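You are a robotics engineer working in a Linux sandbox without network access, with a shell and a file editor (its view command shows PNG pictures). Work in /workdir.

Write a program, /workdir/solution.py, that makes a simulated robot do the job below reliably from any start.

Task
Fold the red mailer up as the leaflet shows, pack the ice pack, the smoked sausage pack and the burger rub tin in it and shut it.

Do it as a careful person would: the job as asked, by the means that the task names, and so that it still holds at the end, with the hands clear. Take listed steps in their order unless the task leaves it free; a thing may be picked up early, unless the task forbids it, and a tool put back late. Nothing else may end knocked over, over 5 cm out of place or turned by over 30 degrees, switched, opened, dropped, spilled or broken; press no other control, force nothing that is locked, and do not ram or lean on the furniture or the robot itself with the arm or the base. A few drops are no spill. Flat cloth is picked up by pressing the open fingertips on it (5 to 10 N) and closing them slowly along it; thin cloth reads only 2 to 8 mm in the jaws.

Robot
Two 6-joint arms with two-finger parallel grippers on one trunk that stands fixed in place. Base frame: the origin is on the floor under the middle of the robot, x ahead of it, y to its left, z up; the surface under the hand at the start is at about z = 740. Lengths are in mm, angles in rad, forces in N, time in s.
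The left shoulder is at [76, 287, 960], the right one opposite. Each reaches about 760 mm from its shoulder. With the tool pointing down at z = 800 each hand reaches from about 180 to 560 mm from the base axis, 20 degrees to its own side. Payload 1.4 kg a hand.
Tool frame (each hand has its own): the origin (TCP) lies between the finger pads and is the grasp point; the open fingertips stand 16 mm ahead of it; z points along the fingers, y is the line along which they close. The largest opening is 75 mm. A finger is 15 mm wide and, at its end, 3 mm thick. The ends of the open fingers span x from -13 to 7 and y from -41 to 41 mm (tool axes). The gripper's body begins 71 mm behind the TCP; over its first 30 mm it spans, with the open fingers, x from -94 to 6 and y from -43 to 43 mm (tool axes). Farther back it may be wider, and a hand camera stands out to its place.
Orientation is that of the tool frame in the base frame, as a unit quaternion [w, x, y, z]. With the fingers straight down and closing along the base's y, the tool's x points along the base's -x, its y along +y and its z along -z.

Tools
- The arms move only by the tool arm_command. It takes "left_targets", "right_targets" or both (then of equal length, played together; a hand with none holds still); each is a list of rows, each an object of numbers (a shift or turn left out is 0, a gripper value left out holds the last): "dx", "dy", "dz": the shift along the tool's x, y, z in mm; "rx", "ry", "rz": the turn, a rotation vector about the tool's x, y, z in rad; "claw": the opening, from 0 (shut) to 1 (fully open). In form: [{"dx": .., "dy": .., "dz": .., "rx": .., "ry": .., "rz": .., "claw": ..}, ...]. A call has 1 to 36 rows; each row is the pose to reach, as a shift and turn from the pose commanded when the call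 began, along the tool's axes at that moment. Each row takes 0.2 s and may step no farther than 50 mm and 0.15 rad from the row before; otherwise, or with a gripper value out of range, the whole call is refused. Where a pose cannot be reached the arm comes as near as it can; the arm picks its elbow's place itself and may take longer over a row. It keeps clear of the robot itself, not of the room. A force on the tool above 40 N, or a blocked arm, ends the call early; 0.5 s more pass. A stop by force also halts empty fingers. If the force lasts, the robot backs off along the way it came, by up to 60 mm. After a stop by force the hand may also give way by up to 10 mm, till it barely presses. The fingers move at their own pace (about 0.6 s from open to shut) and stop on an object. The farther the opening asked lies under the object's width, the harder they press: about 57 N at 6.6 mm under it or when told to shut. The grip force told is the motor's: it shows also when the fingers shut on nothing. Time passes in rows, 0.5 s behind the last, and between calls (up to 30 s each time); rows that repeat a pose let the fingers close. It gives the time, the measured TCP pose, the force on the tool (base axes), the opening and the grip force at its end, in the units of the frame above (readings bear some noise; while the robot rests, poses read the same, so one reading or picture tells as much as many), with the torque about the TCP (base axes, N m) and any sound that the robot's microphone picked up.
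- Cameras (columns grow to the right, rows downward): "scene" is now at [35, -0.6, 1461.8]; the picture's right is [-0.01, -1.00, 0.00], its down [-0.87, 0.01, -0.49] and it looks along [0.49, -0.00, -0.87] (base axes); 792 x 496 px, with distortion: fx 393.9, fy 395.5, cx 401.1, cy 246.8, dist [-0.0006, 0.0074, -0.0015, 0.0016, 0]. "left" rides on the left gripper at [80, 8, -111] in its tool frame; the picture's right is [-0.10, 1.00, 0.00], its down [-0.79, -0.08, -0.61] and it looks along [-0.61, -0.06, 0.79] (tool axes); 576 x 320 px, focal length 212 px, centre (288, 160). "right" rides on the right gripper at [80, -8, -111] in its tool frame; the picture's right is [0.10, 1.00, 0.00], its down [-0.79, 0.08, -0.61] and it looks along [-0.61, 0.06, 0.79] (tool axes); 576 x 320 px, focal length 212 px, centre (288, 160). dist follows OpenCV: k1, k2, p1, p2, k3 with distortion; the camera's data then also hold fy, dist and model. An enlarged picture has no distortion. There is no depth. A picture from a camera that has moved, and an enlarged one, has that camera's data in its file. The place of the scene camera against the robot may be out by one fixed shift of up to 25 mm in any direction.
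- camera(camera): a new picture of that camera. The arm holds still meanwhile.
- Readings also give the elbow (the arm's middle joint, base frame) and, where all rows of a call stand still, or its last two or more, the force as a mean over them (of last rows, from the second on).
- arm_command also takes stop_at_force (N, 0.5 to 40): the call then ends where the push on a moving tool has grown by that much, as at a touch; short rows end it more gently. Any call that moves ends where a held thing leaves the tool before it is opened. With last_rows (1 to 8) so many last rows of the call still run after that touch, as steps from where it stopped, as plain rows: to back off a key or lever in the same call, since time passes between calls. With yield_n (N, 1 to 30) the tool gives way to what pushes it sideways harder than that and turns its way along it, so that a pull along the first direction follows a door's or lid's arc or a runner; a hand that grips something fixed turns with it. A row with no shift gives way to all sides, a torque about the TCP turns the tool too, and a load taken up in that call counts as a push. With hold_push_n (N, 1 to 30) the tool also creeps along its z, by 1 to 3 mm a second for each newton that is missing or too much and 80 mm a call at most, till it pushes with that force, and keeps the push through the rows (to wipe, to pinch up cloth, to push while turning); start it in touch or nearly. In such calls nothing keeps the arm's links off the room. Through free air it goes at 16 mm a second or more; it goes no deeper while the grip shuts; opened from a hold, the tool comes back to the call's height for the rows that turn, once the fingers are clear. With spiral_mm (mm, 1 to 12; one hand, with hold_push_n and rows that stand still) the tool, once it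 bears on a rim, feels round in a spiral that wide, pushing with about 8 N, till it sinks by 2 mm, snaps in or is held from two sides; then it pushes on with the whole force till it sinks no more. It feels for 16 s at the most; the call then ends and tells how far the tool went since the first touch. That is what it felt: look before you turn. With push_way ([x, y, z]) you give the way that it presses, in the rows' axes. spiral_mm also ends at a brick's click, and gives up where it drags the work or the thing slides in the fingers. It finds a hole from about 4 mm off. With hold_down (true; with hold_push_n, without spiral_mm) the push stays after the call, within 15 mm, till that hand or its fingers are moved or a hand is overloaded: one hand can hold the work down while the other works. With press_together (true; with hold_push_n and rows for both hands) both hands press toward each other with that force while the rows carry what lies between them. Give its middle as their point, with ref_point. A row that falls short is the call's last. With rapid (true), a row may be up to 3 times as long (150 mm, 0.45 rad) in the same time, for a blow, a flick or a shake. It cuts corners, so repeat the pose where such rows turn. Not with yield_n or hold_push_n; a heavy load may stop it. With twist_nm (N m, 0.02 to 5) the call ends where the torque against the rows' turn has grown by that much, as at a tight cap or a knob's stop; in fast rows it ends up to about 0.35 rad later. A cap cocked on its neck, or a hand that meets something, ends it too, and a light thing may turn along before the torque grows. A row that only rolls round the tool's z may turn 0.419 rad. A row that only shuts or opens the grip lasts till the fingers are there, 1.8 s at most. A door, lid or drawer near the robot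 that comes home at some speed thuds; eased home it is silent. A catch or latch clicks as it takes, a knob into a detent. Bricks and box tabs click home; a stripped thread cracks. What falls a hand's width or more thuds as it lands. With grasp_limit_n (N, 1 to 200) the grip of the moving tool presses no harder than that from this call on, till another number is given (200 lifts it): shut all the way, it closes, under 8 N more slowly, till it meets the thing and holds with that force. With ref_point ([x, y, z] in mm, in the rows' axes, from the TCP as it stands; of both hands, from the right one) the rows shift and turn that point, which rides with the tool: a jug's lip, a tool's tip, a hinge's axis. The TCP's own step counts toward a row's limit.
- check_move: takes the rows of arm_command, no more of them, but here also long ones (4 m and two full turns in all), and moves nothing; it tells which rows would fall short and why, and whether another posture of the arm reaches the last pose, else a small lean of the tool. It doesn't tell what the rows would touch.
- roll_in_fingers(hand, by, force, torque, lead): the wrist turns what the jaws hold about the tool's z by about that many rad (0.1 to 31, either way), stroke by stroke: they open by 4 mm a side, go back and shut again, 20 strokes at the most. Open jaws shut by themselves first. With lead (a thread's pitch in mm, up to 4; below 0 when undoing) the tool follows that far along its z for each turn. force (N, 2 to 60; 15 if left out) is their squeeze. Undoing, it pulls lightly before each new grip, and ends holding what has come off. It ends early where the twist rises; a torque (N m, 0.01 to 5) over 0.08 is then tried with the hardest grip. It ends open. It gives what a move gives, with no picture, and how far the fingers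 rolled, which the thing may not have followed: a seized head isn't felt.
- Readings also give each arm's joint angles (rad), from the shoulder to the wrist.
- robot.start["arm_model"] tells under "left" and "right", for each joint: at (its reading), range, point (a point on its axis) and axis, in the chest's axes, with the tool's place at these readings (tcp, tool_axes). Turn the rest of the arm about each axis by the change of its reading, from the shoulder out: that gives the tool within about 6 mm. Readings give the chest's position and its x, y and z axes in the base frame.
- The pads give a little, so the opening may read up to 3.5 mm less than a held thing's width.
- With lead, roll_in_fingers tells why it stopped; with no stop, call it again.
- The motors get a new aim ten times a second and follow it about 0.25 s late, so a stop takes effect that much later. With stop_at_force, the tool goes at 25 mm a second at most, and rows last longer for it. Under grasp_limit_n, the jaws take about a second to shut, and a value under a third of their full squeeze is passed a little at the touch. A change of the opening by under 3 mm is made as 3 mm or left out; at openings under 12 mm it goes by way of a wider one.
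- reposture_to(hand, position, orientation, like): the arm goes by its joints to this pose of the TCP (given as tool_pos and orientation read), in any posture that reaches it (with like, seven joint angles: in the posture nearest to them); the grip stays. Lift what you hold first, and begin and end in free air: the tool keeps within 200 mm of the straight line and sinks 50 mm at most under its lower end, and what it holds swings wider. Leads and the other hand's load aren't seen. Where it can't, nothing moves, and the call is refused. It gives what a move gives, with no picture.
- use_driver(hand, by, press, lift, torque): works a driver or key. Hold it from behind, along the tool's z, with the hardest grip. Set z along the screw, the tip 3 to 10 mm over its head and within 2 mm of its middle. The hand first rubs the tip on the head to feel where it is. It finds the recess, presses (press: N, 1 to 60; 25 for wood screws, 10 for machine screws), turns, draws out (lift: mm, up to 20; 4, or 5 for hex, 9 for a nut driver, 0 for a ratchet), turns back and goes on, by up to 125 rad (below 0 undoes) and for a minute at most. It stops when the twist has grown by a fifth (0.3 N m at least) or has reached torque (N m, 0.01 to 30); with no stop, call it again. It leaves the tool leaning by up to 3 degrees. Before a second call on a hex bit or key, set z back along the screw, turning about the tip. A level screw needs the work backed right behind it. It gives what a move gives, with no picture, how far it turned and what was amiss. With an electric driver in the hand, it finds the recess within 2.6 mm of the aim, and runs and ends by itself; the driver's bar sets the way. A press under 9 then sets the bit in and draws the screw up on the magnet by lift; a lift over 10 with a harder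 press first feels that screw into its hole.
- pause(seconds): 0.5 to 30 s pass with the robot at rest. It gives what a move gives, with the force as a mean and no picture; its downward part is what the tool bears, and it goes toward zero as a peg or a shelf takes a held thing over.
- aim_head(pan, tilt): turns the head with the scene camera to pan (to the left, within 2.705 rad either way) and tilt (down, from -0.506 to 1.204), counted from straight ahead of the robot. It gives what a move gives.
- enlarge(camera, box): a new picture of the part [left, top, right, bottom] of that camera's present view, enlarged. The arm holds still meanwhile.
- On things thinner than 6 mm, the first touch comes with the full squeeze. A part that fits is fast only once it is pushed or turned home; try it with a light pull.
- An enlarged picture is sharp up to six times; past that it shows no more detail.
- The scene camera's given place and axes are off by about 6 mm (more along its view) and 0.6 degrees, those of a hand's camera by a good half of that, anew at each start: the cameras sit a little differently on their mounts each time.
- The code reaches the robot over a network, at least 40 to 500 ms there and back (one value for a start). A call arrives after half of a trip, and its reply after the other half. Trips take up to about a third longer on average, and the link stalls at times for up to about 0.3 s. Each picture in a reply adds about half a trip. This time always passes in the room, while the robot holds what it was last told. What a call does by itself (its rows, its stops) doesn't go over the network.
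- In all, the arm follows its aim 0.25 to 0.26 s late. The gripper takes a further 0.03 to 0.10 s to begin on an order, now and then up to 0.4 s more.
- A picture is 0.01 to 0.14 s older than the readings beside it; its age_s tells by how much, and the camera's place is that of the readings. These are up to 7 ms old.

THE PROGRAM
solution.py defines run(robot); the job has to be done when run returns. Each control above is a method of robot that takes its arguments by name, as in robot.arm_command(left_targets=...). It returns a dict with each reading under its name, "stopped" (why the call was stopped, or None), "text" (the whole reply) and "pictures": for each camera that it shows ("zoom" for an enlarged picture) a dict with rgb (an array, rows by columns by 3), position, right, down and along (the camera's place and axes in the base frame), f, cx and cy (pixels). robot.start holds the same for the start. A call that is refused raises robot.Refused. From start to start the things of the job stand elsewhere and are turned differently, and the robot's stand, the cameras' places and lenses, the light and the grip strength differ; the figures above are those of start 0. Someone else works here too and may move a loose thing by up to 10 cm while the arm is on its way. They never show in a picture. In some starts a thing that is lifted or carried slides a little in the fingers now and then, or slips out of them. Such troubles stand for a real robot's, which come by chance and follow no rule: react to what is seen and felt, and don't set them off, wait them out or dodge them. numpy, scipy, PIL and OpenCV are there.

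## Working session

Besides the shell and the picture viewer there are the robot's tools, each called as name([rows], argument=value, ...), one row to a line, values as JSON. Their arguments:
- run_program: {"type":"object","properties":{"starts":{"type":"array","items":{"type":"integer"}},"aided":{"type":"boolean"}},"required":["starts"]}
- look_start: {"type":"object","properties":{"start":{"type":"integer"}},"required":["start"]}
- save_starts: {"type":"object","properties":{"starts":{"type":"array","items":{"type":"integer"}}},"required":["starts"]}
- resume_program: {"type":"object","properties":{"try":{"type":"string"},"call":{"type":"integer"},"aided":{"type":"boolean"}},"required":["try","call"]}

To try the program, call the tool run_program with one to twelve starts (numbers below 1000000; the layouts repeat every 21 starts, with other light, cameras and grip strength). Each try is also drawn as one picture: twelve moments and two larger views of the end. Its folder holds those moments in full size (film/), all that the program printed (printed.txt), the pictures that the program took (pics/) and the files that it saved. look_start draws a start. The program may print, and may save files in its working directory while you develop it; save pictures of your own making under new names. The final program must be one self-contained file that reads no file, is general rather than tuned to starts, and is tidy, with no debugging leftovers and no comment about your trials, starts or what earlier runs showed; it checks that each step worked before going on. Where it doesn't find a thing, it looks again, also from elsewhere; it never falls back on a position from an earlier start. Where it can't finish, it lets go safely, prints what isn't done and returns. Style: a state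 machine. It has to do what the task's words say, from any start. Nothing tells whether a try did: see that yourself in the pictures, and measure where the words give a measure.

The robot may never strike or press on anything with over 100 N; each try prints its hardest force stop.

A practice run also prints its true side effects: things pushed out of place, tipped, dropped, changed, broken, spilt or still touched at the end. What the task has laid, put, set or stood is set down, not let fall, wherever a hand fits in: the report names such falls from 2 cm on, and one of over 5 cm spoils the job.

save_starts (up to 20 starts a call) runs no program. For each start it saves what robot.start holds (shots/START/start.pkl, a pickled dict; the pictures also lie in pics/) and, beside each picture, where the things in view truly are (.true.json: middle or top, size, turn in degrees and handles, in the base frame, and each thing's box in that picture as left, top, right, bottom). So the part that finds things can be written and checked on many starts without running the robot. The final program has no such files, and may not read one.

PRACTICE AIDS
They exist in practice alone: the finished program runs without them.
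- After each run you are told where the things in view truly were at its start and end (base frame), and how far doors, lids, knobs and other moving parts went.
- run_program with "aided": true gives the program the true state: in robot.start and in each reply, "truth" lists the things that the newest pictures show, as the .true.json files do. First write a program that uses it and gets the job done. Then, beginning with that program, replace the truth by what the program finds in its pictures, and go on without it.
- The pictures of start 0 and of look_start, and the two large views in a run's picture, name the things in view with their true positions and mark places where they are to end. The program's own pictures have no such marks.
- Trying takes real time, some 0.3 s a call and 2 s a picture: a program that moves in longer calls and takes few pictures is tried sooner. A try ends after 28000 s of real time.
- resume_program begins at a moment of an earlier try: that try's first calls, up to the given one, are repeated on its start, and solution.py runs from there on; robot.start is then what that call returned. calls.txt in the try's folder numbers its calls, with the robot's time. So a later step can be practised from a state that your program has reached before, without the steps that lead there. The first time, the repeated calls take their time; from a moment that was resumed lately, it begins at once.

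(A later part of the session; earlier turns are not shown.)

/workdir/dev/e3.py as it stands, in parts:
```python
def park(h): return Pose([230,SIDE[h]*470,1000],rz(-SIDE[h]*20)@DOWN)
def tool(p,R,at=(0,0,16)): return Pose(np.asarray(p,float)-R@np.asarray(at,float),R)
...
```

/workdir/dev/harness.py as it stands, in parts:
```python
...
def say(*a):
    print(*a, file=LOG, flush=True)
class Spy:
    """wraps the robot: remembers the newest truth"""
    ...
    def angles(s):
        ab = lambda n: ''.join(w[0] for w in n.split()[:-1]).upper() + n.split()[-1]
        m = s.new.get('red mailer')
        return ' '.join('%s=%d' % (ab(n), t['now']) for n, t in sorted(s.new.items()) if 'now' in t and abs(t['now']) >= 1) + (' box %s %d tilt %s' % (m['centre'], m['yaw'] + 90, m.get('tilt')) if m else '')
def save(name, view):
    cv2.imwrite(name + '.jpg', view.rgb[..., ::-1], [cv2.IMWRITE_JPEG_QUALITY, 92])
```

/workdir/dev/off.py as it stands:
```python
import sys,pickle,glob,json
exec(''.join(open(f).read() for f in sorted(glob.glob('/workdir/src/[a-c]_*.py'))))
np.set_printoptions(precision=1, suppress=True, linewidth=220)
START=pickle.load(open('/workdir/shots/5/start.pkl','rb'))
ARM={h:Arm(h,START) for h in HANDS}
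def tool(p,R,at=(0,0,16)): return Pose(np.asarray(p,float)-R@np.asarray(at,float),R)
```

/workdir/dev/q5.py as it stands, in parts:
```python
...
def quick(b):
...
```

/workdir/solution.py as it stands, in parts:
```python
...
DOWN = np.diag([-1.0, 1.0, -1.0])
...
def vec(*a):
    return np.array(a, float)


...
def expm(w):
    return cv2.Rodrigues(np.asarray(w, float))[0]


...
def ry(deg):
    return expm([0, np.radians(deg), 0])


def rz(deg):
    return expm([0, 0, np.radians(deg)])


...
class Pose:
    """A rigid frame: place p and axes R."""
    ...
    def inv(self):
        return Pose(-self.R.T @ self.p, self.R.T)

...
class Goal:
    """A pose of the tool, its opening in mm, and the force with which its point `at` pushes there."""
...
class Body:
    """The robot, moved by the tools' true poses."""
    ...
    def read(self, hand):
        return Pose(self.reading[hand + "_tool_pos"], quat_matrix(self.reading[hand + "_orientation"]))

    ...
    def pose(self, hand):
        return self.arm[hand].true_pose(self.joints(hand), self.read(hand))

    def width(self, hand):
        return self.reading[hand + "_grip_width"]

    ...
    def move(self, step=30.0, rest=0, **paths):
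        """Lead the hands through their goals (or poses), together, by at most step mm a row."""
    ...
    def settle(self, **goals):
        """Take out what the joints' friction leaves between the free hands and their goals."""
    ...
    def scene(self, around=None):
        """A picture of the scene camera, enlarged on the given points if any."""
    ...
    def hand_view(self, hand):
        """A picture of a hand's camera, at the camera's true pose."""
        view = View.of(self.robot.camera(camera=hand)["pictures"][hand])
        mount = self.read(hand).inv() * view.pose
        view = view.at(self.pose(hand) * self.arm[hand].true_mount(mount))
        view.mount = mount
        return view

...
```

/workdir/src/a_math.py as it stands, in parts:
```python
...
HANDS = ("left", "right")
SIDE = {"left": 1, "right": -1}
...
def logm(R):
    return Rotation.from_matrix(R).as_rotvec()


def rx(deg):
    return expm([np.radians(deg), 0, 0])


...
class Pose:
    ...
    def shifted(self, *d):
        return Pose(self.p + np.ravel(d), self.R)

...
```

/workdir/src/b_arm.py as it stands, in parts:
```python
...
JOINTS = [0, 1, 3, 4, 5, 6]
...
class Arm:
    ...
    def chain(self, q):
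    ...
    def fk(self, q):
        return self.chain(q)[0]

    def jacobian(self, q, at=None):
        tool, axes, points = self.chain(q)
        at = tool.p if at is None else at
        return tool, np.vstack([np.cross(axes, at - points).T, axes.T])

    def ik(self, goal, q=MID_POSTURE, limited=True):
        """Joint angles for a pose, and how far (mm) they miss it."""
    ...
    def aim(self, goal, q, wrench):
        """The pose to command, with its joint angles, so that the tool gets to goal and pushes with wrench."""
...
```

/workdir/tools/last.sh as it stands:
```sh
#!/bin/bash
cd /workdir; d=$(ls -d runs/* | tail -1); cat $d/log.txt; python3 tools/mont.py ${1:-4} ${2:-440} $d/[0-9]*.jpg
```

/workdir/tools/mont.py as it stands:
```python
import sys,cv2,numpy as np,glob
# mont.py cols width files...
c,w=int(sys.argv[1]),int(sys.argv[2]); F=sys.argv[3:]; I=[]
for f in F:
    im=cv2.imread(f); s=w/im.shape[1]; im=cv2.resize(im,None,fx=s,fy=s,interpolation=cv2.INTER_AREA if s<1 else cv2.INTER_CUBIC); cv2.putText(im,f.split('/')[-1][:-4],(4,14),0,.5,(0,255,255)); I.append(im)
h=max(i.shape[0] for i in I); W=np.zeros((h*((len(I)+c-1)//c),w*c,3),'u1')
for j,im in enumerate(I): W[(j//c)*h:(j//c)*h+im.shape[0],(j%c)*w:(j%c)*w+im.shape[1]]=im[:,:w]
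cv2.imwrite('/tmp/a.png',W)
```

View /tmp/a.png

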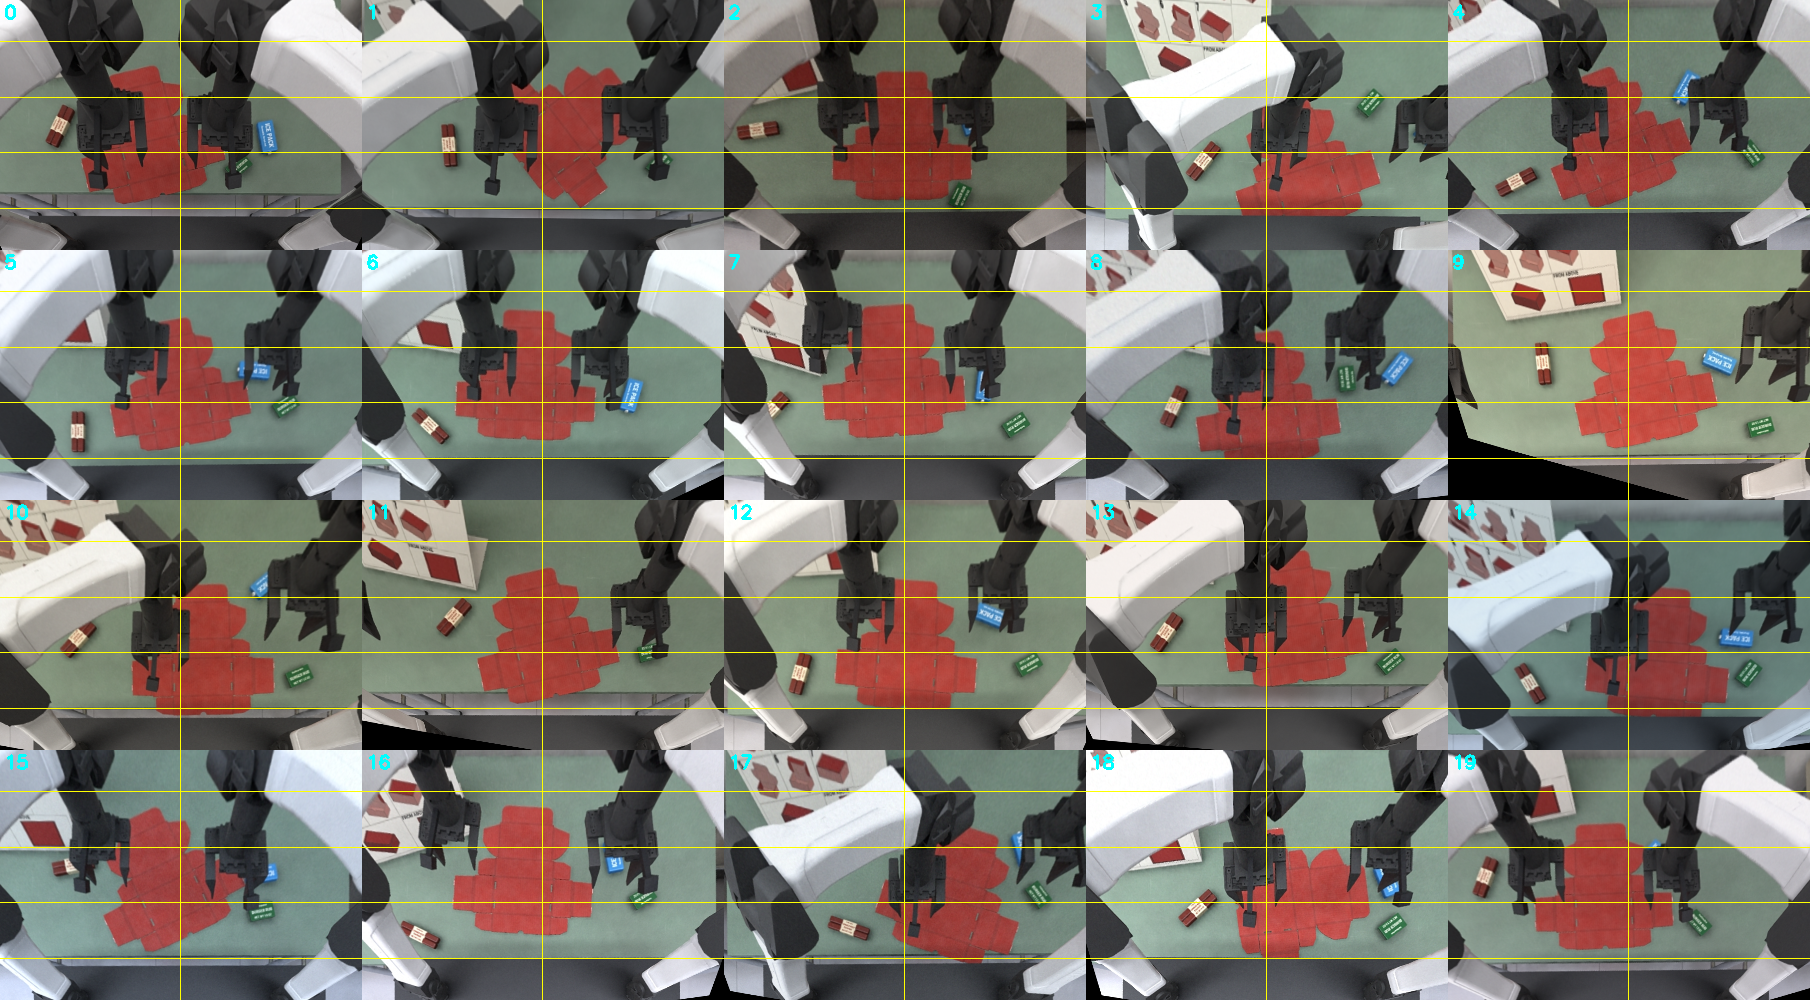

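```bash
cd /workdir; cat > dev/x.py <<'E'

import base64, zlib
def plain(o):
    if isinstance(o,dict): return {k:plain(v) for k,v in o.items() if k not in('robot','r','pictures','truth')}
    if isinstance(o,(list,tuple)): return type(o)(plain(v) for v in o)
    if isinstance(o,View): return {'__c':'View',**plain(dict(o.__dict__,rgb=np.zeros_like(o.rgb) if o.rgb is not None else None))}
    if type(o).__name__ in globals() and hasattr(o,'__dict__'): return {'__c':type(o).__name__,**plain(o.__dict__)}
    return o
def unplain(o):
    if isinstance(o,dict):
        d={k:unplain(v) for k,v in o.items() if k!='__c'}
        if '__c' not in o: return d
        c=globals()[o['__c']]; r=c.__new__(c); r.__dict__.update(d); return r
    if isinstance(o,(list,tuple)): return type(o)(unplain(v) for v in o)
    return o
class X:
    def __init__(s,robot):
        s.r=Spy(robot); s.b=Body(s.r); s.box=quick(s.b); s.box0=s.box; s.true0=s.truebox(); s.stage=0
    def truebox(s):
        m=s.r.new['red mailer']; return Pose([*m['centre'][:2],740],rz(m['yaw']+90))
    def look(s,tag='look'):
        v=s.b.scene(s.box([[-150,-260,0],[-150,260,0],[200,260,0],[200,-260,0],[70,0,270]])); save('%03d_%s'%(s.r.n,tag),v)
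        pickle.dump((plain(v.pose),v.f,v.centre,plain(s.box),s.r.new),open('%03d_%s.pkl'%(s.r.n,tag),'wb'))
        if 'red mailer' in s.r.new: s.box=s.box0*s.true0.inv()*s.truebox()
        say(s.r.n,tag,'|',s.r.angles())
    def T(s,p,R,at=(0,0,16),w=None,F=(0,0,0),fat=None): return Goal(s.box*tool(p,R,at),w,s.box.R@np.array(F,float),at if fat is None else fat)
    def tip(s,h,at): return s.box.inv()(s.b.pose(h)(at))
    def rep(s,tag,h='left',at=(0,0,16),pic='same'):
        b=s.b; box=s.box
        if pic=='scene': save('%03d_%s'%(s.r.n,tag),b.scene(box([[-150,-260,0],[-150,260,0],[200,260,0],[200,-260,0],[70,0,270]])))
        elif pic: save('%03d_%s'%(s.r.n,tag),b.hand_view(h if pic=='same' else pic))
        say(s.r.n,tag,'tip',s.tip(h,at),'goal',box.inv()(b.goal[h].pose(at)),'F',box.R.T@b.reading[h+'_wrist_force'],'w %.0f/%.0f'%(b.width(h),b.reading[h+'_grasp_force']),'|',s.r.angles() if pic else '')
def run(robot):
    try:
        if RESUME:
            d=pickle.loads(zlib.decompress(base64.b64decode(RESUME))); x=unplain(d['x']); x.r=x.b.robot=Spy(robot); x.r.n=d['n']; x.r.T=d['T']
        else: x=X(robot)
        while x.stage<len(STAGES):
            STAGES[x.stage](x); x.stage+=1
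            pickle.dump({'x':plain(x),'n':x.r.n,'T':x.r.T},open('ck%d.pk'%x.stage,'wb')); say('== checkpoint',x.stage,'call',x.r.n,'t',x.r.clock)
    except Exception: say([l.strip() for l in traceback.format_exc().split('\n') if 'line' in l][1:3],traceback.format_exc().split('\n')[-2][:400])
E
cat > tools/mk.sh <<'E'
#!/bin/bash
# mk.sh [-r RUN STAGE] files...
cd /workdir; R="RESUME=None"
if [ "$1" = -r ]; then R=$(python3 -c "
import glob,base64,zlib,pickle,sys
f=glob.glob('runs/%03d_*/ck$3.pk'%$2)[0]; d=open(f,'rb').read(); print(f,'call',pickle.loads(d)['n'],file=sys.stderr); print('RESUME=',repr(base64.b64encode(zlib.compress(d))))"); shift 3; fi
(cat src/[a-d]_*.py dev/harness.py dev/e3.py dev/x.py "$@"; echo "$R") > solution.py; python3 -m py_compile solution.py
E
cat > dev/s1.py <<'E'

def pinch_lift(x,h,hinge,out,L,R0,top,press=11,grip=6,tag='pl'):
    """hinge: point on the hinge; out: unit vector to the flap's edge; R0: tool axes with y along +-out"""
    b,T=x.b,x.T; hinge,out=vec(*hinge),vec(*out); axis=np.cross(out,[0,0,1]); sy=-np.sign(R0[:,1]@out)
    xc=6 if (R0@[1,0,0])[2]<-.05 else -6 if (R0@[1,0,0])[2]>.05 else 0
    Rot=lambda a: expm(axis*np.radians(a))@R0
    w=75; at=vec(xc,sy*w/2,16); mid=vec(xc,sy*6,16); p=hinge+out*(L+3.5-w)
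    b.move(40,**{h:[T(p+[0,0,70],Rot(-2),at,w),T(p+[0,0,12],Rot(-2),at)]})
    b.settle(**{h:b.goal[h].pose})
    b.move(6,rest=1,**{h:[T(p+[0,0,2.3],Rot(-2),at),T(p+[0,0,2.3],Rot(-2),at,F=(0,0,-press),fat=mid)]}); x.rep(tag+'down',h,at,None)
    b.move(6,rest=3,grasp_limit_n=grip,**{h:T(p+[0,0,2.3],Rot(-2),at,55,F=(0,0,-press),fat=mid)}); x.rep(tag+'pinch',h,at,None)
    w=b.width(h); at=vec(xc,sy*w/2,16); p=x.tip(h,at)
    b.move(10,**{h:[T(p,Rot(0),at,F=(0,0,-press)),T(p,Rot(top),at,F=(0,0,-press))]}); x.rep(tag+'top',h,at)
    b.move(10,rest=1,grasp_limit_n=200,**{h:T(p,Rot(top),at,75,F=(0,0,-2))})
    b.move(20,**{h:[T(p+[0,0,15]+out*6,Rot(top*.7),vec(xc,sy*37.5,16)),T(p+[0,0,90],Rot(top*.3),vec(xc,sy*37.5,16))]}); x.rep(tag+'rel',h,at)
def s_lift(x):
    pinch_lift(x,'left',(-66.5,70,0),(-1,0,0),67.6,rz(-90)@DOWN,38)
    x.b.move(45,left=[x.T([-60,200,200],DOWN),park('left')])
    pinch_lift(x,'right',(212,-97.5,0),(0,-1,0),58.3,ry(-30)@DOWN,45)
    x.look()
STAGES=[s_lift]
E
tools/mk.sh dev/q5.py dev/s1.py
```

```text
(no output)
```

run_program(starts=[5], aided=true)

```text
start 5: the program ran to its end; ended at 63 s after 44 calls; force stops 0; side effects: none; picture: runs/021_start5/film.png
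truly, at the start (base frame, mm): red mailer middle [392.0, 21.0, 741.0], turned -81.0 degrees; ice pack middle [523.0, -243.0, 749.0], turned 84.0 degrees; red mailer inside top [396.0, 22.0, 743.0], turned -81.0 degrees; smoked sausage pack middle [309.0, 390.0, 749.0], turned 0.0 degrees; burger rub tin middle [394.0, -354.0, 749.0], turned -58.0 degrees; red mailer right front ear middle [317.0, -128.0, 741.0], turned to -0.0 degrees (shut 90.0, open 0.0); red mailer right wall top middle [422.0, -156.0, 741.0], turned to 0.0 degrees (shut 90.0, open 0.0); red mailer right inner wall middle [428.0, -192.0, 741.0], turned to 0.0 degrees (shut 90.0, open 0.0); red mailer right outer wall middle [416.0, -119.0, 741.0], turned to 0.0 degrees (shut 90.0, open 0.0); red mailer left front ear middle [272.0, 138.0, 741.0], turned to -0.0 degrees (shut 90.0, open 0.0); red mailer left outer wall middle [369.0, 162.0, 741.0], turned to 0.0 degrees (shut 90.0, open 0.0); red mailer left wall top middle [363.0, 199.0, 741.0], turned to 0.0 degrees (shut 90.0, open 0.0); red mailer right back ear middle [513.0, -96.0, 741.0], turned to 0.0 degrees (shut 90.0, open 0.0); red mailer front wall middle [293.0, 5.0, 741.0], turned to 0.0 degrees (shut 90.0, open 0.0); red mailer left inner wall middle [357.0, 235.0, 741.0], turned to 0.0 degrees (shut 90.0, open 0.0); red mailer left back ear middle [468.0, 171.0, 741.0], turned to 0.0 degrees (shut 90.0, open 0.0)
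truly, at the end (base frame, mm): red mailer middle [374.0, 18.0, 742.0], turned -84.0 degrees; ice pack middle [523.0, -243.0, 749.0], turned 84.0 degrees; red mailer inside top [378.0, 19.0, 743.0], turned -84.0 degrees; smoked sausage pack middle [309.0, 390.0, 749.0], turned 0.0 degrees; red mailer right lid wing middle [587.0, -81.0, 744.0], turned to 4.9 degrees (shut 90.0, open 0.0); red mailer lid middle [572.0, 40.0, 742.0], turned to 0.0 degrees (shut 90.0, open 0.0); red mailer right back ear middle [487.0, -105.0, 742.0], turned to 0.0 degrees (shut 90.0, open 0.0); red mailer tuck flap middle [667.0, 51.0, 742.0], turned to 0.0 degrees (shut 90.0, open 0.0); red mailer back wall middle [474.0, 29.0, 742.0], turned to -0.0 degrees (shut 90.0, open 0.0); red mailer right outer wall middle [390.0, -123.0, 742.0], turned to 0.0 degrees (shut 90.0, open 0.0); red mailer right wall top middle [394.0, -161.0, 742.0], turned to 0.0 degrees (shut 90.0, open 0.0); red mailer left lid wing middle [560.0, 162.0, 742.0], turned to 0.0 degrees (shut 90.0, open 0.0); red mailer right inner wall middle [398.0, -197.0, 742.0], turned to 0.0 degrees (shut 90.0, open 0.0); red mailer left back ear middle [458.0, 163.0, 742.0], turned to 0.0 degrees (shut 90.0, open 0.0); red mailer right front ear middle [291.0, -127.0, 750.0], turned to 0.0 degrees (shut 90.0, open 0.0); red mailer front wall middle [275.0, 7.0, 750.0], turned to 15.0 degrees (shut 90.0, open 0.0)
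truly, parts that move: red mailer right front ear turns from 90 (shut) to 0 (open) degrees: -0 at the start, -0 to -0 on the way, 0 at the end; red mailer right wall top turns from 90 (shut) to 0 (open) degrees: 0 at the start, 0 to 0 on the way, 0 at the end; red mailer right inner wall turns from 90 (shut) to 0 (open) degrees: 0 at the start, 0 to 0 on the way, 0 at the end; red mailer right outer wall turns from 90 (shut) to 0 (open) degrees: 0 at the start, 0 to 0.1 on the way, 0 at the end; red mailer left front ear turns from 90 (shut) to 0 (open) degrees: -0 at the start, -0 to -0 on the way, 0 at the end; red mailer left outer wall turns from 90 (shut) to 0 (open) degrees: 0 at the start, 0 to 0 on the way, 0 at the end; red mailer left wall top turns from 90 (shut) to 0 (open) degrees: 0 at the start, 0 to 0 on the way, -0 at the end; red mailer right back ear turns from 90 (shut) to 0 (open) degrees: 0 at the start, 0 to 0 on the way, 0 at the end
```

```bash
cd /workdir; tools/last.sh 3 500; tail -3 $(ls -d runs/* | tail -1)/calls.txt
```

```text
11 pldown tip [-64.4  70.7   1.6] goal [-62.6  70.    2.3] F [-0.5 -0.2 10.8] w 75/0 | 
13 plpinch tip [-64.5  70.4   1.6] goal [-62.6  70.    2.3] F [-1.   0.3  9.6] w 65/6 | 
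16 pltop tip [-67.2  69.2   2. ] goal [-69.5  70.4   1.5] F [-5.7  4.2 12.9] w 65/4 | Fwall=38 box [392.0, 21.0, 741.0] 9 tilt 0
21 plrel tip [-73.6  69.9  92.2] goal [-74.4  70.4  92.5] F [-0.4  0.9 -1.4] w 75/0 | Fwall=15 box [393.0, 21.0, 742.0] 9 tilt 0
33 pldown tip [207.5 -85.8  -1.6] goal [212.  -84.3   2.3] F [-8.1 -2.3 11.3] w 75/0 | 
35 plpinch tip [207.3 -84.3  -1.6] goal [212.  -84.3   2.3] F [-2.6 -0.5 11.3] w 70/4 | 
38 pltop tip [184.3 -90.6  -3.5] goal [207.3 -86.9  -1.7] F [6.1 2.4 7.9] w 54/0 | RLwing=4 box [381.0, 20.0, 742.0] 8 tilt 0
43 plrel tip [189.8 -94.5  81.5] goal [207.3 -89.4  88.9] F [ 6.5  2.8 -1.4] w 75/0 | RLwing=4 box [374.0, 18.0, 742.0] 6 tilt 0
44 look | RLwing=4 box [374.0, 18.0, 742.0] 6 tilt 0
== checkpoint 1 call 44 t 61.7
42 61.7 s arm_command
43 62.0 s camera
44 62.5 s enlarge
```

```bash
cd /workdir; cat > /tmp/t.py <<'E'
exec(open('/workdir/dev/off.py').read())
d=pickle.load(open('/workdir/runs/021_start5/ck1.pk','rb')); b=d['x']['b']
a=ARM['right']; print(np.degrees(b['posture']['right']), np.degrees(np.array(b['reading']['right_joint angles'])[JOINTS]), b['command']['right']['p'], b['reading']['right_tool_pos'], b['reading']['right_wrist_force'], b['reading']['right_torque'])
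q=np.array(b['reading']['right_joint angles'])[JOINTS]; print(a.fk(q).p, a.jacobian(q)[1].T@np.r_[b['reading']['right_wrist_force'],1000*np.array(b['reading']['right_torque'])]/1000)
print(np.degrees(a.ik(Pose(b['command']['right']['p'],b['command']['right']['R']))[0]))
print(b['reading']['text'])
E
python3 /tmp/t.py
```

```text
[ 28.3  68.3  30.5  53.7 111.    8.9] [ 28.4  69.6  28.6  54.7 111.    8.7] [600.1 -69.1 853.5] [599.9, -68.4, 850.2] [5.9, 3.9, -1.4] [-0.05, -0.03, -0.04]
[600.2 -68.4 850.2] [ 0.7  0.  -1.  -1.5 -0.3  0.1]
[ 28.3  68.3  30.6  53.6 111.    8.9]
clock: 61.7
left_tool_pos: [241.0, 485.8, 999.1]
left_orientation: [0.0, 0.137, 0.99, -0.03]
left_wrist_force: [0.6, 0.2, -0.2]
left_torque: [0.01, -0.03, -0.01]
left_grip_width: 75.0
left_grasp_force: 0.1
left_joint angles: [-0.686, 0.084, 0.0, 1.663, 1.44, 1.531, -0.96]
left_elbow: [92.1, 326.1, 1223.1]
right_tool_pos: [599.9, -68.4, 850.2]
right_orientation: [0.275, -0.122, 0.949, -0.094]
right_wrist_force: [5.9, 3.9, -1.4]
right_torque: [-0.05, -0.03, -0.04]
right_grip_width: 74.6
right_grasp_force: 0.1
right_joint angles: [0.496, 1.215, 0.0, 0.499, 0.955, 1.937, 0.152]
right_elbow: [295.0, -173.0, 1052.0]
right joints allow a turn about the tool's z of: [1.92, -2.269]
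chest position: [0.1, -0.0, 960.0]
chest axes: [[1.0, 0.0, 0.0], [0.0, 1.0, 0.0], [0.0, 0.0, 1.0]]
head pan, tilt: [0.0, 1.082]
```

View /tmp/a.png

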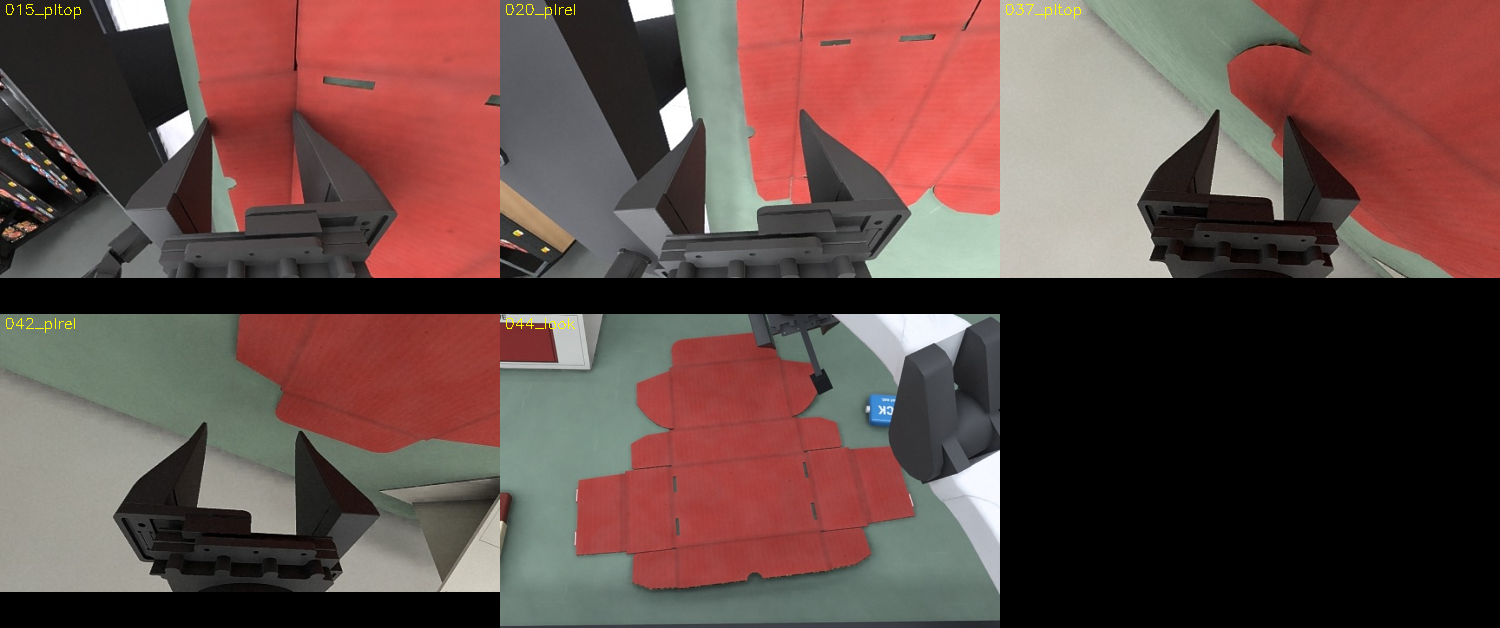

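```bash
cd /workdir
cat > dev/e9.py <<'E'

def s_map(x):
    import re
    b=x.b; rng=np.random.default_rng(3); D=[]
    b.move(45,left=Pose([330,250,950],DOWN),right=Pose([330,-250,950],DOWN))
    def row(h,P,w):
        l=b.command[h].inv()*P
        return dict(zip(("dx","dy","dz","rx","ry","rz"),map(float,np.r_[l.p,logm(l.R)])),claw=w)
    def rnd(h,lo,hi):
        s=SIDE[h]
        while 1:
            p=rng.uniform(lo,hi)*[1,s,1]; R=ry(rng.uniform(-65,30))@rx(-s*rng.uniform(-35,70))@rz(-s*rng.uniform(-60,140))@DOWN
            q,e=b.arm[h].ik(Pose(p,R))
            if e<1 and (q>b.arm[h].limits[:,0]+.1).all() and (q<b.arm[h].limits[:,1]-.1).all() and q[2]>.5: return Pose(p,R)
    for k in range(900):
        w={h:float(rng.integers(2)) for h in HANDS}
        if k%3==0:
            h=HANDS[(k//3)%2]; A={h:rnd(h,[380,0,760],[470,300,900])}
            B={h:A[h].shifted(rng.uniform([150,0,750],[230,350,900])*[1,SIDE[h],1]-A[h].p)}
        else:
            A={h:rnd(h,[300,130,760],[520,220,900]) for h in HANDS}
            d=rng.uniform(-.5,.5)*vec(200,0,60)
            B={h:A[h].shifted((A['left'].p+A['right'].p)/2+SIDE[h]*d-A[h].p) for h in HANDS}
        try: t=x.r._r.check_move(**{h+'_targets':[row(h,A[h],w[h]),row(h,B[h],w[h])] for h in A})['text']; x.r.n+=1
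        except Exception as e: t='ERR '+str(e)
        D.append((plain(A),plain(B),w,t))
    pickle.dump(D,open('map.pkl','wb'))
    for d in D[:9]: say(d[3])
STAGES=[s_map]
E
tools/mk.sh dev/q5.py dev/e9.py
```

```text
(no output)
```

run_program(starts=[5], aided=true)

```text
start 5: the program ran to its end; ended at 329 s after 907 calls; force stops 0; side effects: none; picture: runs/022_start5/film.png
truly, at the start (base frame, mm): red mailer middle [392.0, 21.0, 741.0], turned -81.0 degrees; ice pack middle [523.0, -243.0, 749.0], turned 84.0 degrees; red mailer inside top [396.0, 22.0, 743.0], turned -81.0 degrees; smoked sausage pack middle [309.0, 390.0, 749.0], turned 0.0 degrees; burger rub tin middle [394.0, -354.0, 749.0], turned -58.0 degrees; red mailer right front ear middle [317.0, -128.0, 741.0], turned to -0.0 degrees (shut 90.0, open 0.0); red mailer right wall top middle [422.0, -156.0, 741.0], turned to 0.0 degrees (shut 90.0, open 0.0); red mailer right inner wall middle [428.0, -192.0, 741.0], turned to 0.0 degrees (shut 90.0, open 0.0); red mailer right outer wall middle [416.0, -119.0, 741.0], turned to 0.0 degrees (shut 90.0, open 0.0); red mailer left front ear middle [272.0, 138.0, 741.0], turned to -0.0 degrees (shut 90.0, open 0.0); red mailer left outer wall middle [369.0, 162.0, 741.0], turned to 0.0 degrees (shut 90.0, open 0.0); red mailer left wall top middle [363.0, 199.0, 741.0], turned to 0.0 degrees (shut 90.0, open 0.0); red mailer right back ear middle [513.0, -96.0, 741.0], turned to 0.0 degrees (shut 90.0, open 0.0); red mailer front wall middle [293.0, 5.0, 741.0], turned to 0.0 degrees (shut 90.0, open 0.0); red mailer left inner wall middle [357.0, 235.0, 741.0], turned to 0.0 degrees (shut 90.0, open 0.0);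 red mailer left back ear middle [468.0, 171.0, 741.0], turned to 0.0 degrees (shut 90.0, open 0.0)
truly, at the end (base frame, mm): red mailer middle [392.0, 21.0, 741.0], turned -81.0 degrees; ice pack middle [523.0, -243.0, 749.0], turned 84.0 degrees; red mailer inside top [396.0, 22.0, 743.0], turned -81.0 degrees; smoked sausage pack middle [309.0, 390.0, 749.0], turned 0.0 degrees; burger rub tin middle [394.0, -354.0, 749.0], turned -58.0 degrees; red mailer left inner wall middle [357.0, 235.0, 741.0], turned to 0.0 degrees (shut 90.0, open 0.0); red mailer left wall top middle [363.0, 199.0, 741.0], turned to 0.0 degrees (shut 90.0, open 0.0); red mailer right inner wall middle [428.0, -192.0, 741.0], turned to 0.0 degrees (shut 90.0, open 0.0); red mailer right front ear middle [317.0, -128.0, 741.0], turned to -0.0 degrees (shut 90.0, open 0.0); red mailer left outer wall middle [369.0, 162.0, 741.0], turned to 0.0 degrees (shut 90.0, open 0.0); red mailer right wall top middle [422.0, -156.0, 741.0], turned to 0.0 degrees (shut 90.0, open 0.0); red mailer right outer wall middle [416.0, -119.0, 741.0], turned to 0.0 degrees (shut 90.0, open 0.0); red mailer left front ear middle [272.0, 138.0, 741.0], turned to -0.0 degrees (shut 90.0, open 0.0); red mailer left back ear middle [468.0, 171.0, 741.0], turned to 0.0 degrees (shut 90.0, open 0.0); red mailer right back ear middle [513.0, -96.0, 741.0], turned to 0.0 degrees (shut 90.0, open 0.0); red mailer front wall middle [293.0, 5.0, 741.0], turned to 0.0 degrees (shut 90.0, open 0.0)
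truly, parts that move: red mailer right front ear turns from 90 (shut) to 0 (open) degrees: -0 at the start, -0 to -0 on the way, -0 at the end; red mailer right wall top turns from 90 (shut) to 0 (open) degrees: 0 at the start, 0 to 0 on the way, 0 at the end; red mailer right inner wall turns from 90 (shut) to 0 (open) degrees: 0 at the start, 0 to 0 on the way, 0 at the end; red mailer right outer wall turns from 90 (shut) to 0 (open) degrees: 0 at the start, 0 to 0 on the way, 0 at the end; red mailer left front ear turns from 90 (shut) to 0 (open) degrees: -0 at the start, -0 to -0 on the way, -0 at the end; red mailer left outer wall turns from 90 (shut) to 0 (open) degrees: 0 at the start, 0 to 0 on the way, 0 at the end; red mailer left wall top turns from 90 (shut) to 0 (open) degrees: 0 at the start, 0 to 0 on the way, 0 at the end; red mailer right back ear turns from 90 (shut) to 0 (open) degrees: 0 at the start, 0 to 0 on the way, 0 at the end
```

```bash
cd /workdir; cat $(ls -d runs/* | tail -1)/log.txt | cut -c1-420
```

```text
left hand would fall short: row 2 (row 2: joint 3 at its end (1 is at the shoulder); short by 177.0 mm and 0.0 rad; no clear posture reaches the last pose from here)
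every row is in reach
every row is in reach
right hand would fall short: row 2 (row 2: the arm would meet the robot's body; short by 51.0 mm and 0.0 rad; no clear posture reaches the last pose from here; it does with the tool turned by [-0.227, 0.297, 0.367] rad about the base axes)
left hand would fall short: row 2 (row 2: the arm would meet the other arm; short by 105.0 mm and 0.0 rad; another posture of the arm reaches the last pose)
right hand would fall short: row 2 (row 2: the arm would meet the other arm; short by 104.0 mm and 0.0 rad; another posture of the arm reaches the last pose)
left hand would fall short: row 2 (row 2: joint 4 at its end (1 is at the shoulder); short by 72.0 mm and 0.0 rad; no clear posture reaches the last pose from here; it does with the tool turned by [-0.017, -0.244, -0.07] rad about the base axes)
right hand would fall short: row 2 (row 2: the arm would meet the other arm; short by 41.0 mm and 0.0 rad; another posture of the arm reaches the last pose)
left hand would fall short: row 2 (row 2: the arm would meet the robot's body; short by 62.0 mm and 0.0 rad; no clear posture reaches the last pose from here; it does with the tool turned by [-0.035, 0.262, -0.017] rad about the base axes)
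left hand would fall short: row 2 (row 2: the arm would meet the other arm; short by 92.0 mm and 0.0 rad; another posture of the arm reaches the last pose)
right hand would fall short: row 2 (row 2: the arm would meet the other arm; short by 92.0 mm and 0.0 rad; no clear posture reaches the last pose from here; it does with the tool turned by [0.157, -0.192, 0.087] rad about the base axes)
every row is in reach
== checkpoint 1 call 907 t 8.1
```

```bash
cd /workdir; cat > dev/coll.py <<'E'
# capsule model of the robot (offline design aid)
def segdist(A,B):
    """A (n,2,3), B (m,2,3) -> (n,m)"""
    p=A[:,None,0]; d1=A[:,None,1]-p; q=B[None,:,0]; d2=B[None,:,1]-q; r=p-q
    a=(d1*d1).sum(-1)+1e-9; e=(d2*d2).sum(-1)+1e-9; f=(d2*r).sum(-1); c=(d1*r).sum(-1); b=(d1*d2).sum(-1)
    s=np.clip((b*f-c*e)/(a*e-b*b+1e-6),0,1); t=np.clip((b*s+f)/e,0,1); s=np.clip((b*t-c)/a,0,1)
    return np.linalg.norm(r+d1*s[...,None]-d2*t[...,None],axis=-1)
NAMES=['upper','fore','wrist','j5','motor','plateA','plateB','cam','stalk','fing+','fing-','back+','back-']
def caps(arm,q,w):
    T,ax,P=arm.chain(q); y=w*37.5
    j5=P[4]+ax[4]*((T([-45,0,-170])-P[4])@ax[4])
    C=[(P[1],P[2]),(P[2],P[3]),(P[3],P[4]),(j5,j5+ax[4]*55)]
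    C+=[T(np.array(s,float)) for s in [((-45,0,-100),(-45,0,-170)),((-80,-30,-75),(-80,30,-75)),((-10,-30,-75),(-10,30,-75)),((83,0,-116),(83,0,-116)),((0,0,-117),(70,0,-117)),
       ((0,y+2,10),(-5,y+12,-55)),((0,-y-2,10),(-5,-y-12,-55)),((0,y+2,10),(-80,y+12,-55)),((0,-y-2,10),(-80,-y-12,-55))]]
    return np.array(C)
E
cat > /tmp/t.py <<'E'
exec(open('/workdir/dev/off.py').read()); exec(open('/workdir/dev/coll.py').read())
import re,collections
from scipy.optimize import least_squares
D=pickle.load(open('/workdir/runs/022_start5/map.pkl','rb')); AA=[];BB=[];FREE=[]
for A,B,w,t in D:
    A={h:Pose(a['p'],a['R']) for h,a in A.items()}; B={h:Pose(a['p'],a['R']) for h,a in B.items()}
    L=t.split('\n'); m=re.search(r'row 2 \(row 2: (.*?); short by ([\d.]+) mm',L[0])
    if not m: continue
    h0=L[0].split()[0]; fr=1-float(m[2])/np.linalg.norm(B[h0].p-A[h0].p)
    if fr<.05: continue
    Q={h:ARM[h].ik(A[h].shifted((B[h].p-A[h].p)*fr))[0] for h in A}
    C={h:caps(ARM[h],Q[h],w[h]) for h in A}
    if 'other arm' in m[1] and len(L)==2 and 'other arm' in L[1]: AA.append(segdist(C['left'],C['right']))
    if 'body' in m[1] and len(A)==1: BB.append(C[h0]*[1,SIDE[h0],1])
AA=np.array(AA); BB=np.array(BB); print(len(AA),len(BB))
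r0=np.array([45,45,40,35,35,25,25,22,12,10,10,12,12.])+10
def res(r): return np.r_[(AA-r[:,None]-r[None]).reshape(len(AA),-1).min(1),(r-r0)*.1]
o=least_squares(res,r0,loss='soft_l1',f_scale=5); r=o.x; print(dict(zip(NAMES,r.round(0)))); e=res(r)[:len(AA)]; print(np.percentile(e,[2,10,25,50,75,90,98]))
k=(AA-r[:,None]-r[None]).reshape(len(AA),-1).argmin(1); print(collections.Counter(tuple(sorted((NAMES[i//13],NAMES[i%13]))) for i in k).most_common(12))
PT=BB[:,2:,0,None]+(BB[:,2:,1]-BB[:,2:,0])[:,:,None]*np.linspace(0,1,5)[:,None]
def bd(x):
    d=np.maximum(np.stack([PT[...,0]-x[0],np.abs(PT[...,2]-x[1])-x[2]],-1),0); d1=np.linalg.norm(d,axis=-1)
    d2=np.hypot(np.maximum(np.hypot(PT[...,0]-60,PT[...,1]-300)-x[3],0),np.maximum(np.abs(PT[...,2]-950)-x[4],0))
    return np.minimum(d1,d2).min(2)-r[2:]
o=least_squares(lambda x:bd(x).min(1),[140,900,10,50,40],loss='soft_l1',f_scale=5); print(o.x,np.percentile(o.fun,[2,10,25,50,75,90,98])); print(collections.Counter(NAMES[2+i] for i in bd(o.x).argmin(1)))
print(r.round(1).tolist())
E
python3 /tmp/t.py
```

```text
195 204
{'upper': np.float64(24.0), 'fore': np.float64(38.0), 'wrist': np.float64(45.0), 'j5': np.float64(40.0), 'motor': np.float64(-0.0), 'plateA': np.float64(11.0), 'plateB': np.float64(3.0), 'cam': np.float64(13.0), 'stalk': np.float64(-32.0), 'fing+': np.float64(6.0), 'fing-': np.float64(8.0), 'back+': np.float64(3.0), 'back-': np.float64(4.0)}
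[-24.4 -15.2  -8.   -0.2   7.6  21.2  41.7]
[(('j5', 'wrist'), 33), (('wrist', 'wrist'), 31), (('plateA', 'wrist'), 16), (('cam', 'wrist'), 15), (('j5', 'j5'), 14), (('j5', 'plateA'), 7), (('cam', 'j5'), 7), (('back-', 'plateA'), 6), (('back-', 'wrist'), 6), (('back+', 'plateA'), 5), (('back-', 'fing-'), 4), (('back+', 'j5'), 4)]
[304.8 849.   -5.7 179.1 -81.9] [-32.3 -10.3  -2.3  -0.1   2.7   6.5  19.7]
Counter({'fing-': 75, 'plateA': 27, 'fing+': 24, 'cam': 20, 'j5': 20, 'wrist': 12, 'plateB': 11, 'back+': 8, 'back-': 6, 'motor': 1})
[23.9, 37.9, 45.4, 39.5, -0.2, 10.7, 3.3, 12.7, -31.6, 6.1, 8.3, 3.0, 4.4]
```

```bash
cd /workdir; cat >> /tmp/t.py <<'E'
im=np.zeros((500,1300,3),'u1')
for C in BB:
    pts=(C[2:,0,None]+(C[2:,1]-C[2:,0])[:,None]*np.linspace(0,1,6)[:,None])
    for k,P in enumerate(pts):
        col=(255,128,0) if k<2 else (0,255,255) if k in(5,6) else (0,200,0) if k>6 else (0,0,255)
        for p in P:
            cv2.circle(im,(int(p[0]*1.2),int((1130-p[2])*1.2)),1,col,-1); cv2.circle(im,(int(700+p[0]*1.2),int((480-p[1]))),1,col,-1)
for x in (100,200,300): cv2.line(im,(int(x*1.2),0),(int(x*1.2),500),(90,90,90)); cv2.line(im,(700+int(x*1.2),0),(700+int(x*1.2),500),(90,90,90))
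for z in (800,900,1000): cv2.line(im,(0,int((1130-z)*1.2)),(600,int((1130-z)*1.2)),(90,90,90))
for y in (100,200,300,400): cv2.line(im,(700,480-y),(1300,480-y),(90,90,90))
cv2.imwrite('/tmp/a.png',im)
E
python3 /tmp/t.py >/dev/null
```

```text
(no output)
```

View /tmp/a.png

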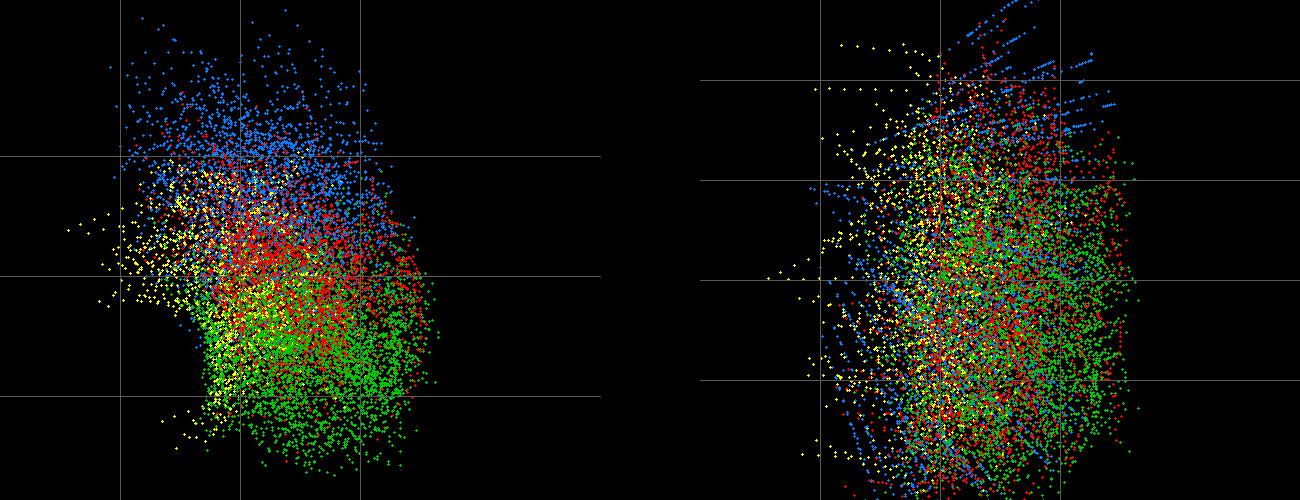

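```bash
cd /workdir; sed -i 's/\[140,900,10,50,40\]/[160,828,35,40,60]/; s/min(2)-r\[2:\]/min(2)-np.array([45,40,30,12,10,13,6,6,8,4,4])/' /tmp/t.py; python3 /tmp/t.py | tail -3
```

```text
[ 172.5  833.9   35.5  110.  -146.8] [-36.3 -13.9  -8.   -2.6   5.6  18.5  40.5]
Counter({'cam': 77, 'fing-': 36, 'j5': 22, 'fing+': 21, 'plateB': 17, 'plateA': 11, 'back-': 7, 'back+': 5, 'wrist': 4, 'motor': 4})
[23.9, 37.9, 45.4, 39.5, -0.2, 10.7, 3.3, 12.7, -31.6, 6.1, 8.3, 3.0, 4.4]
```

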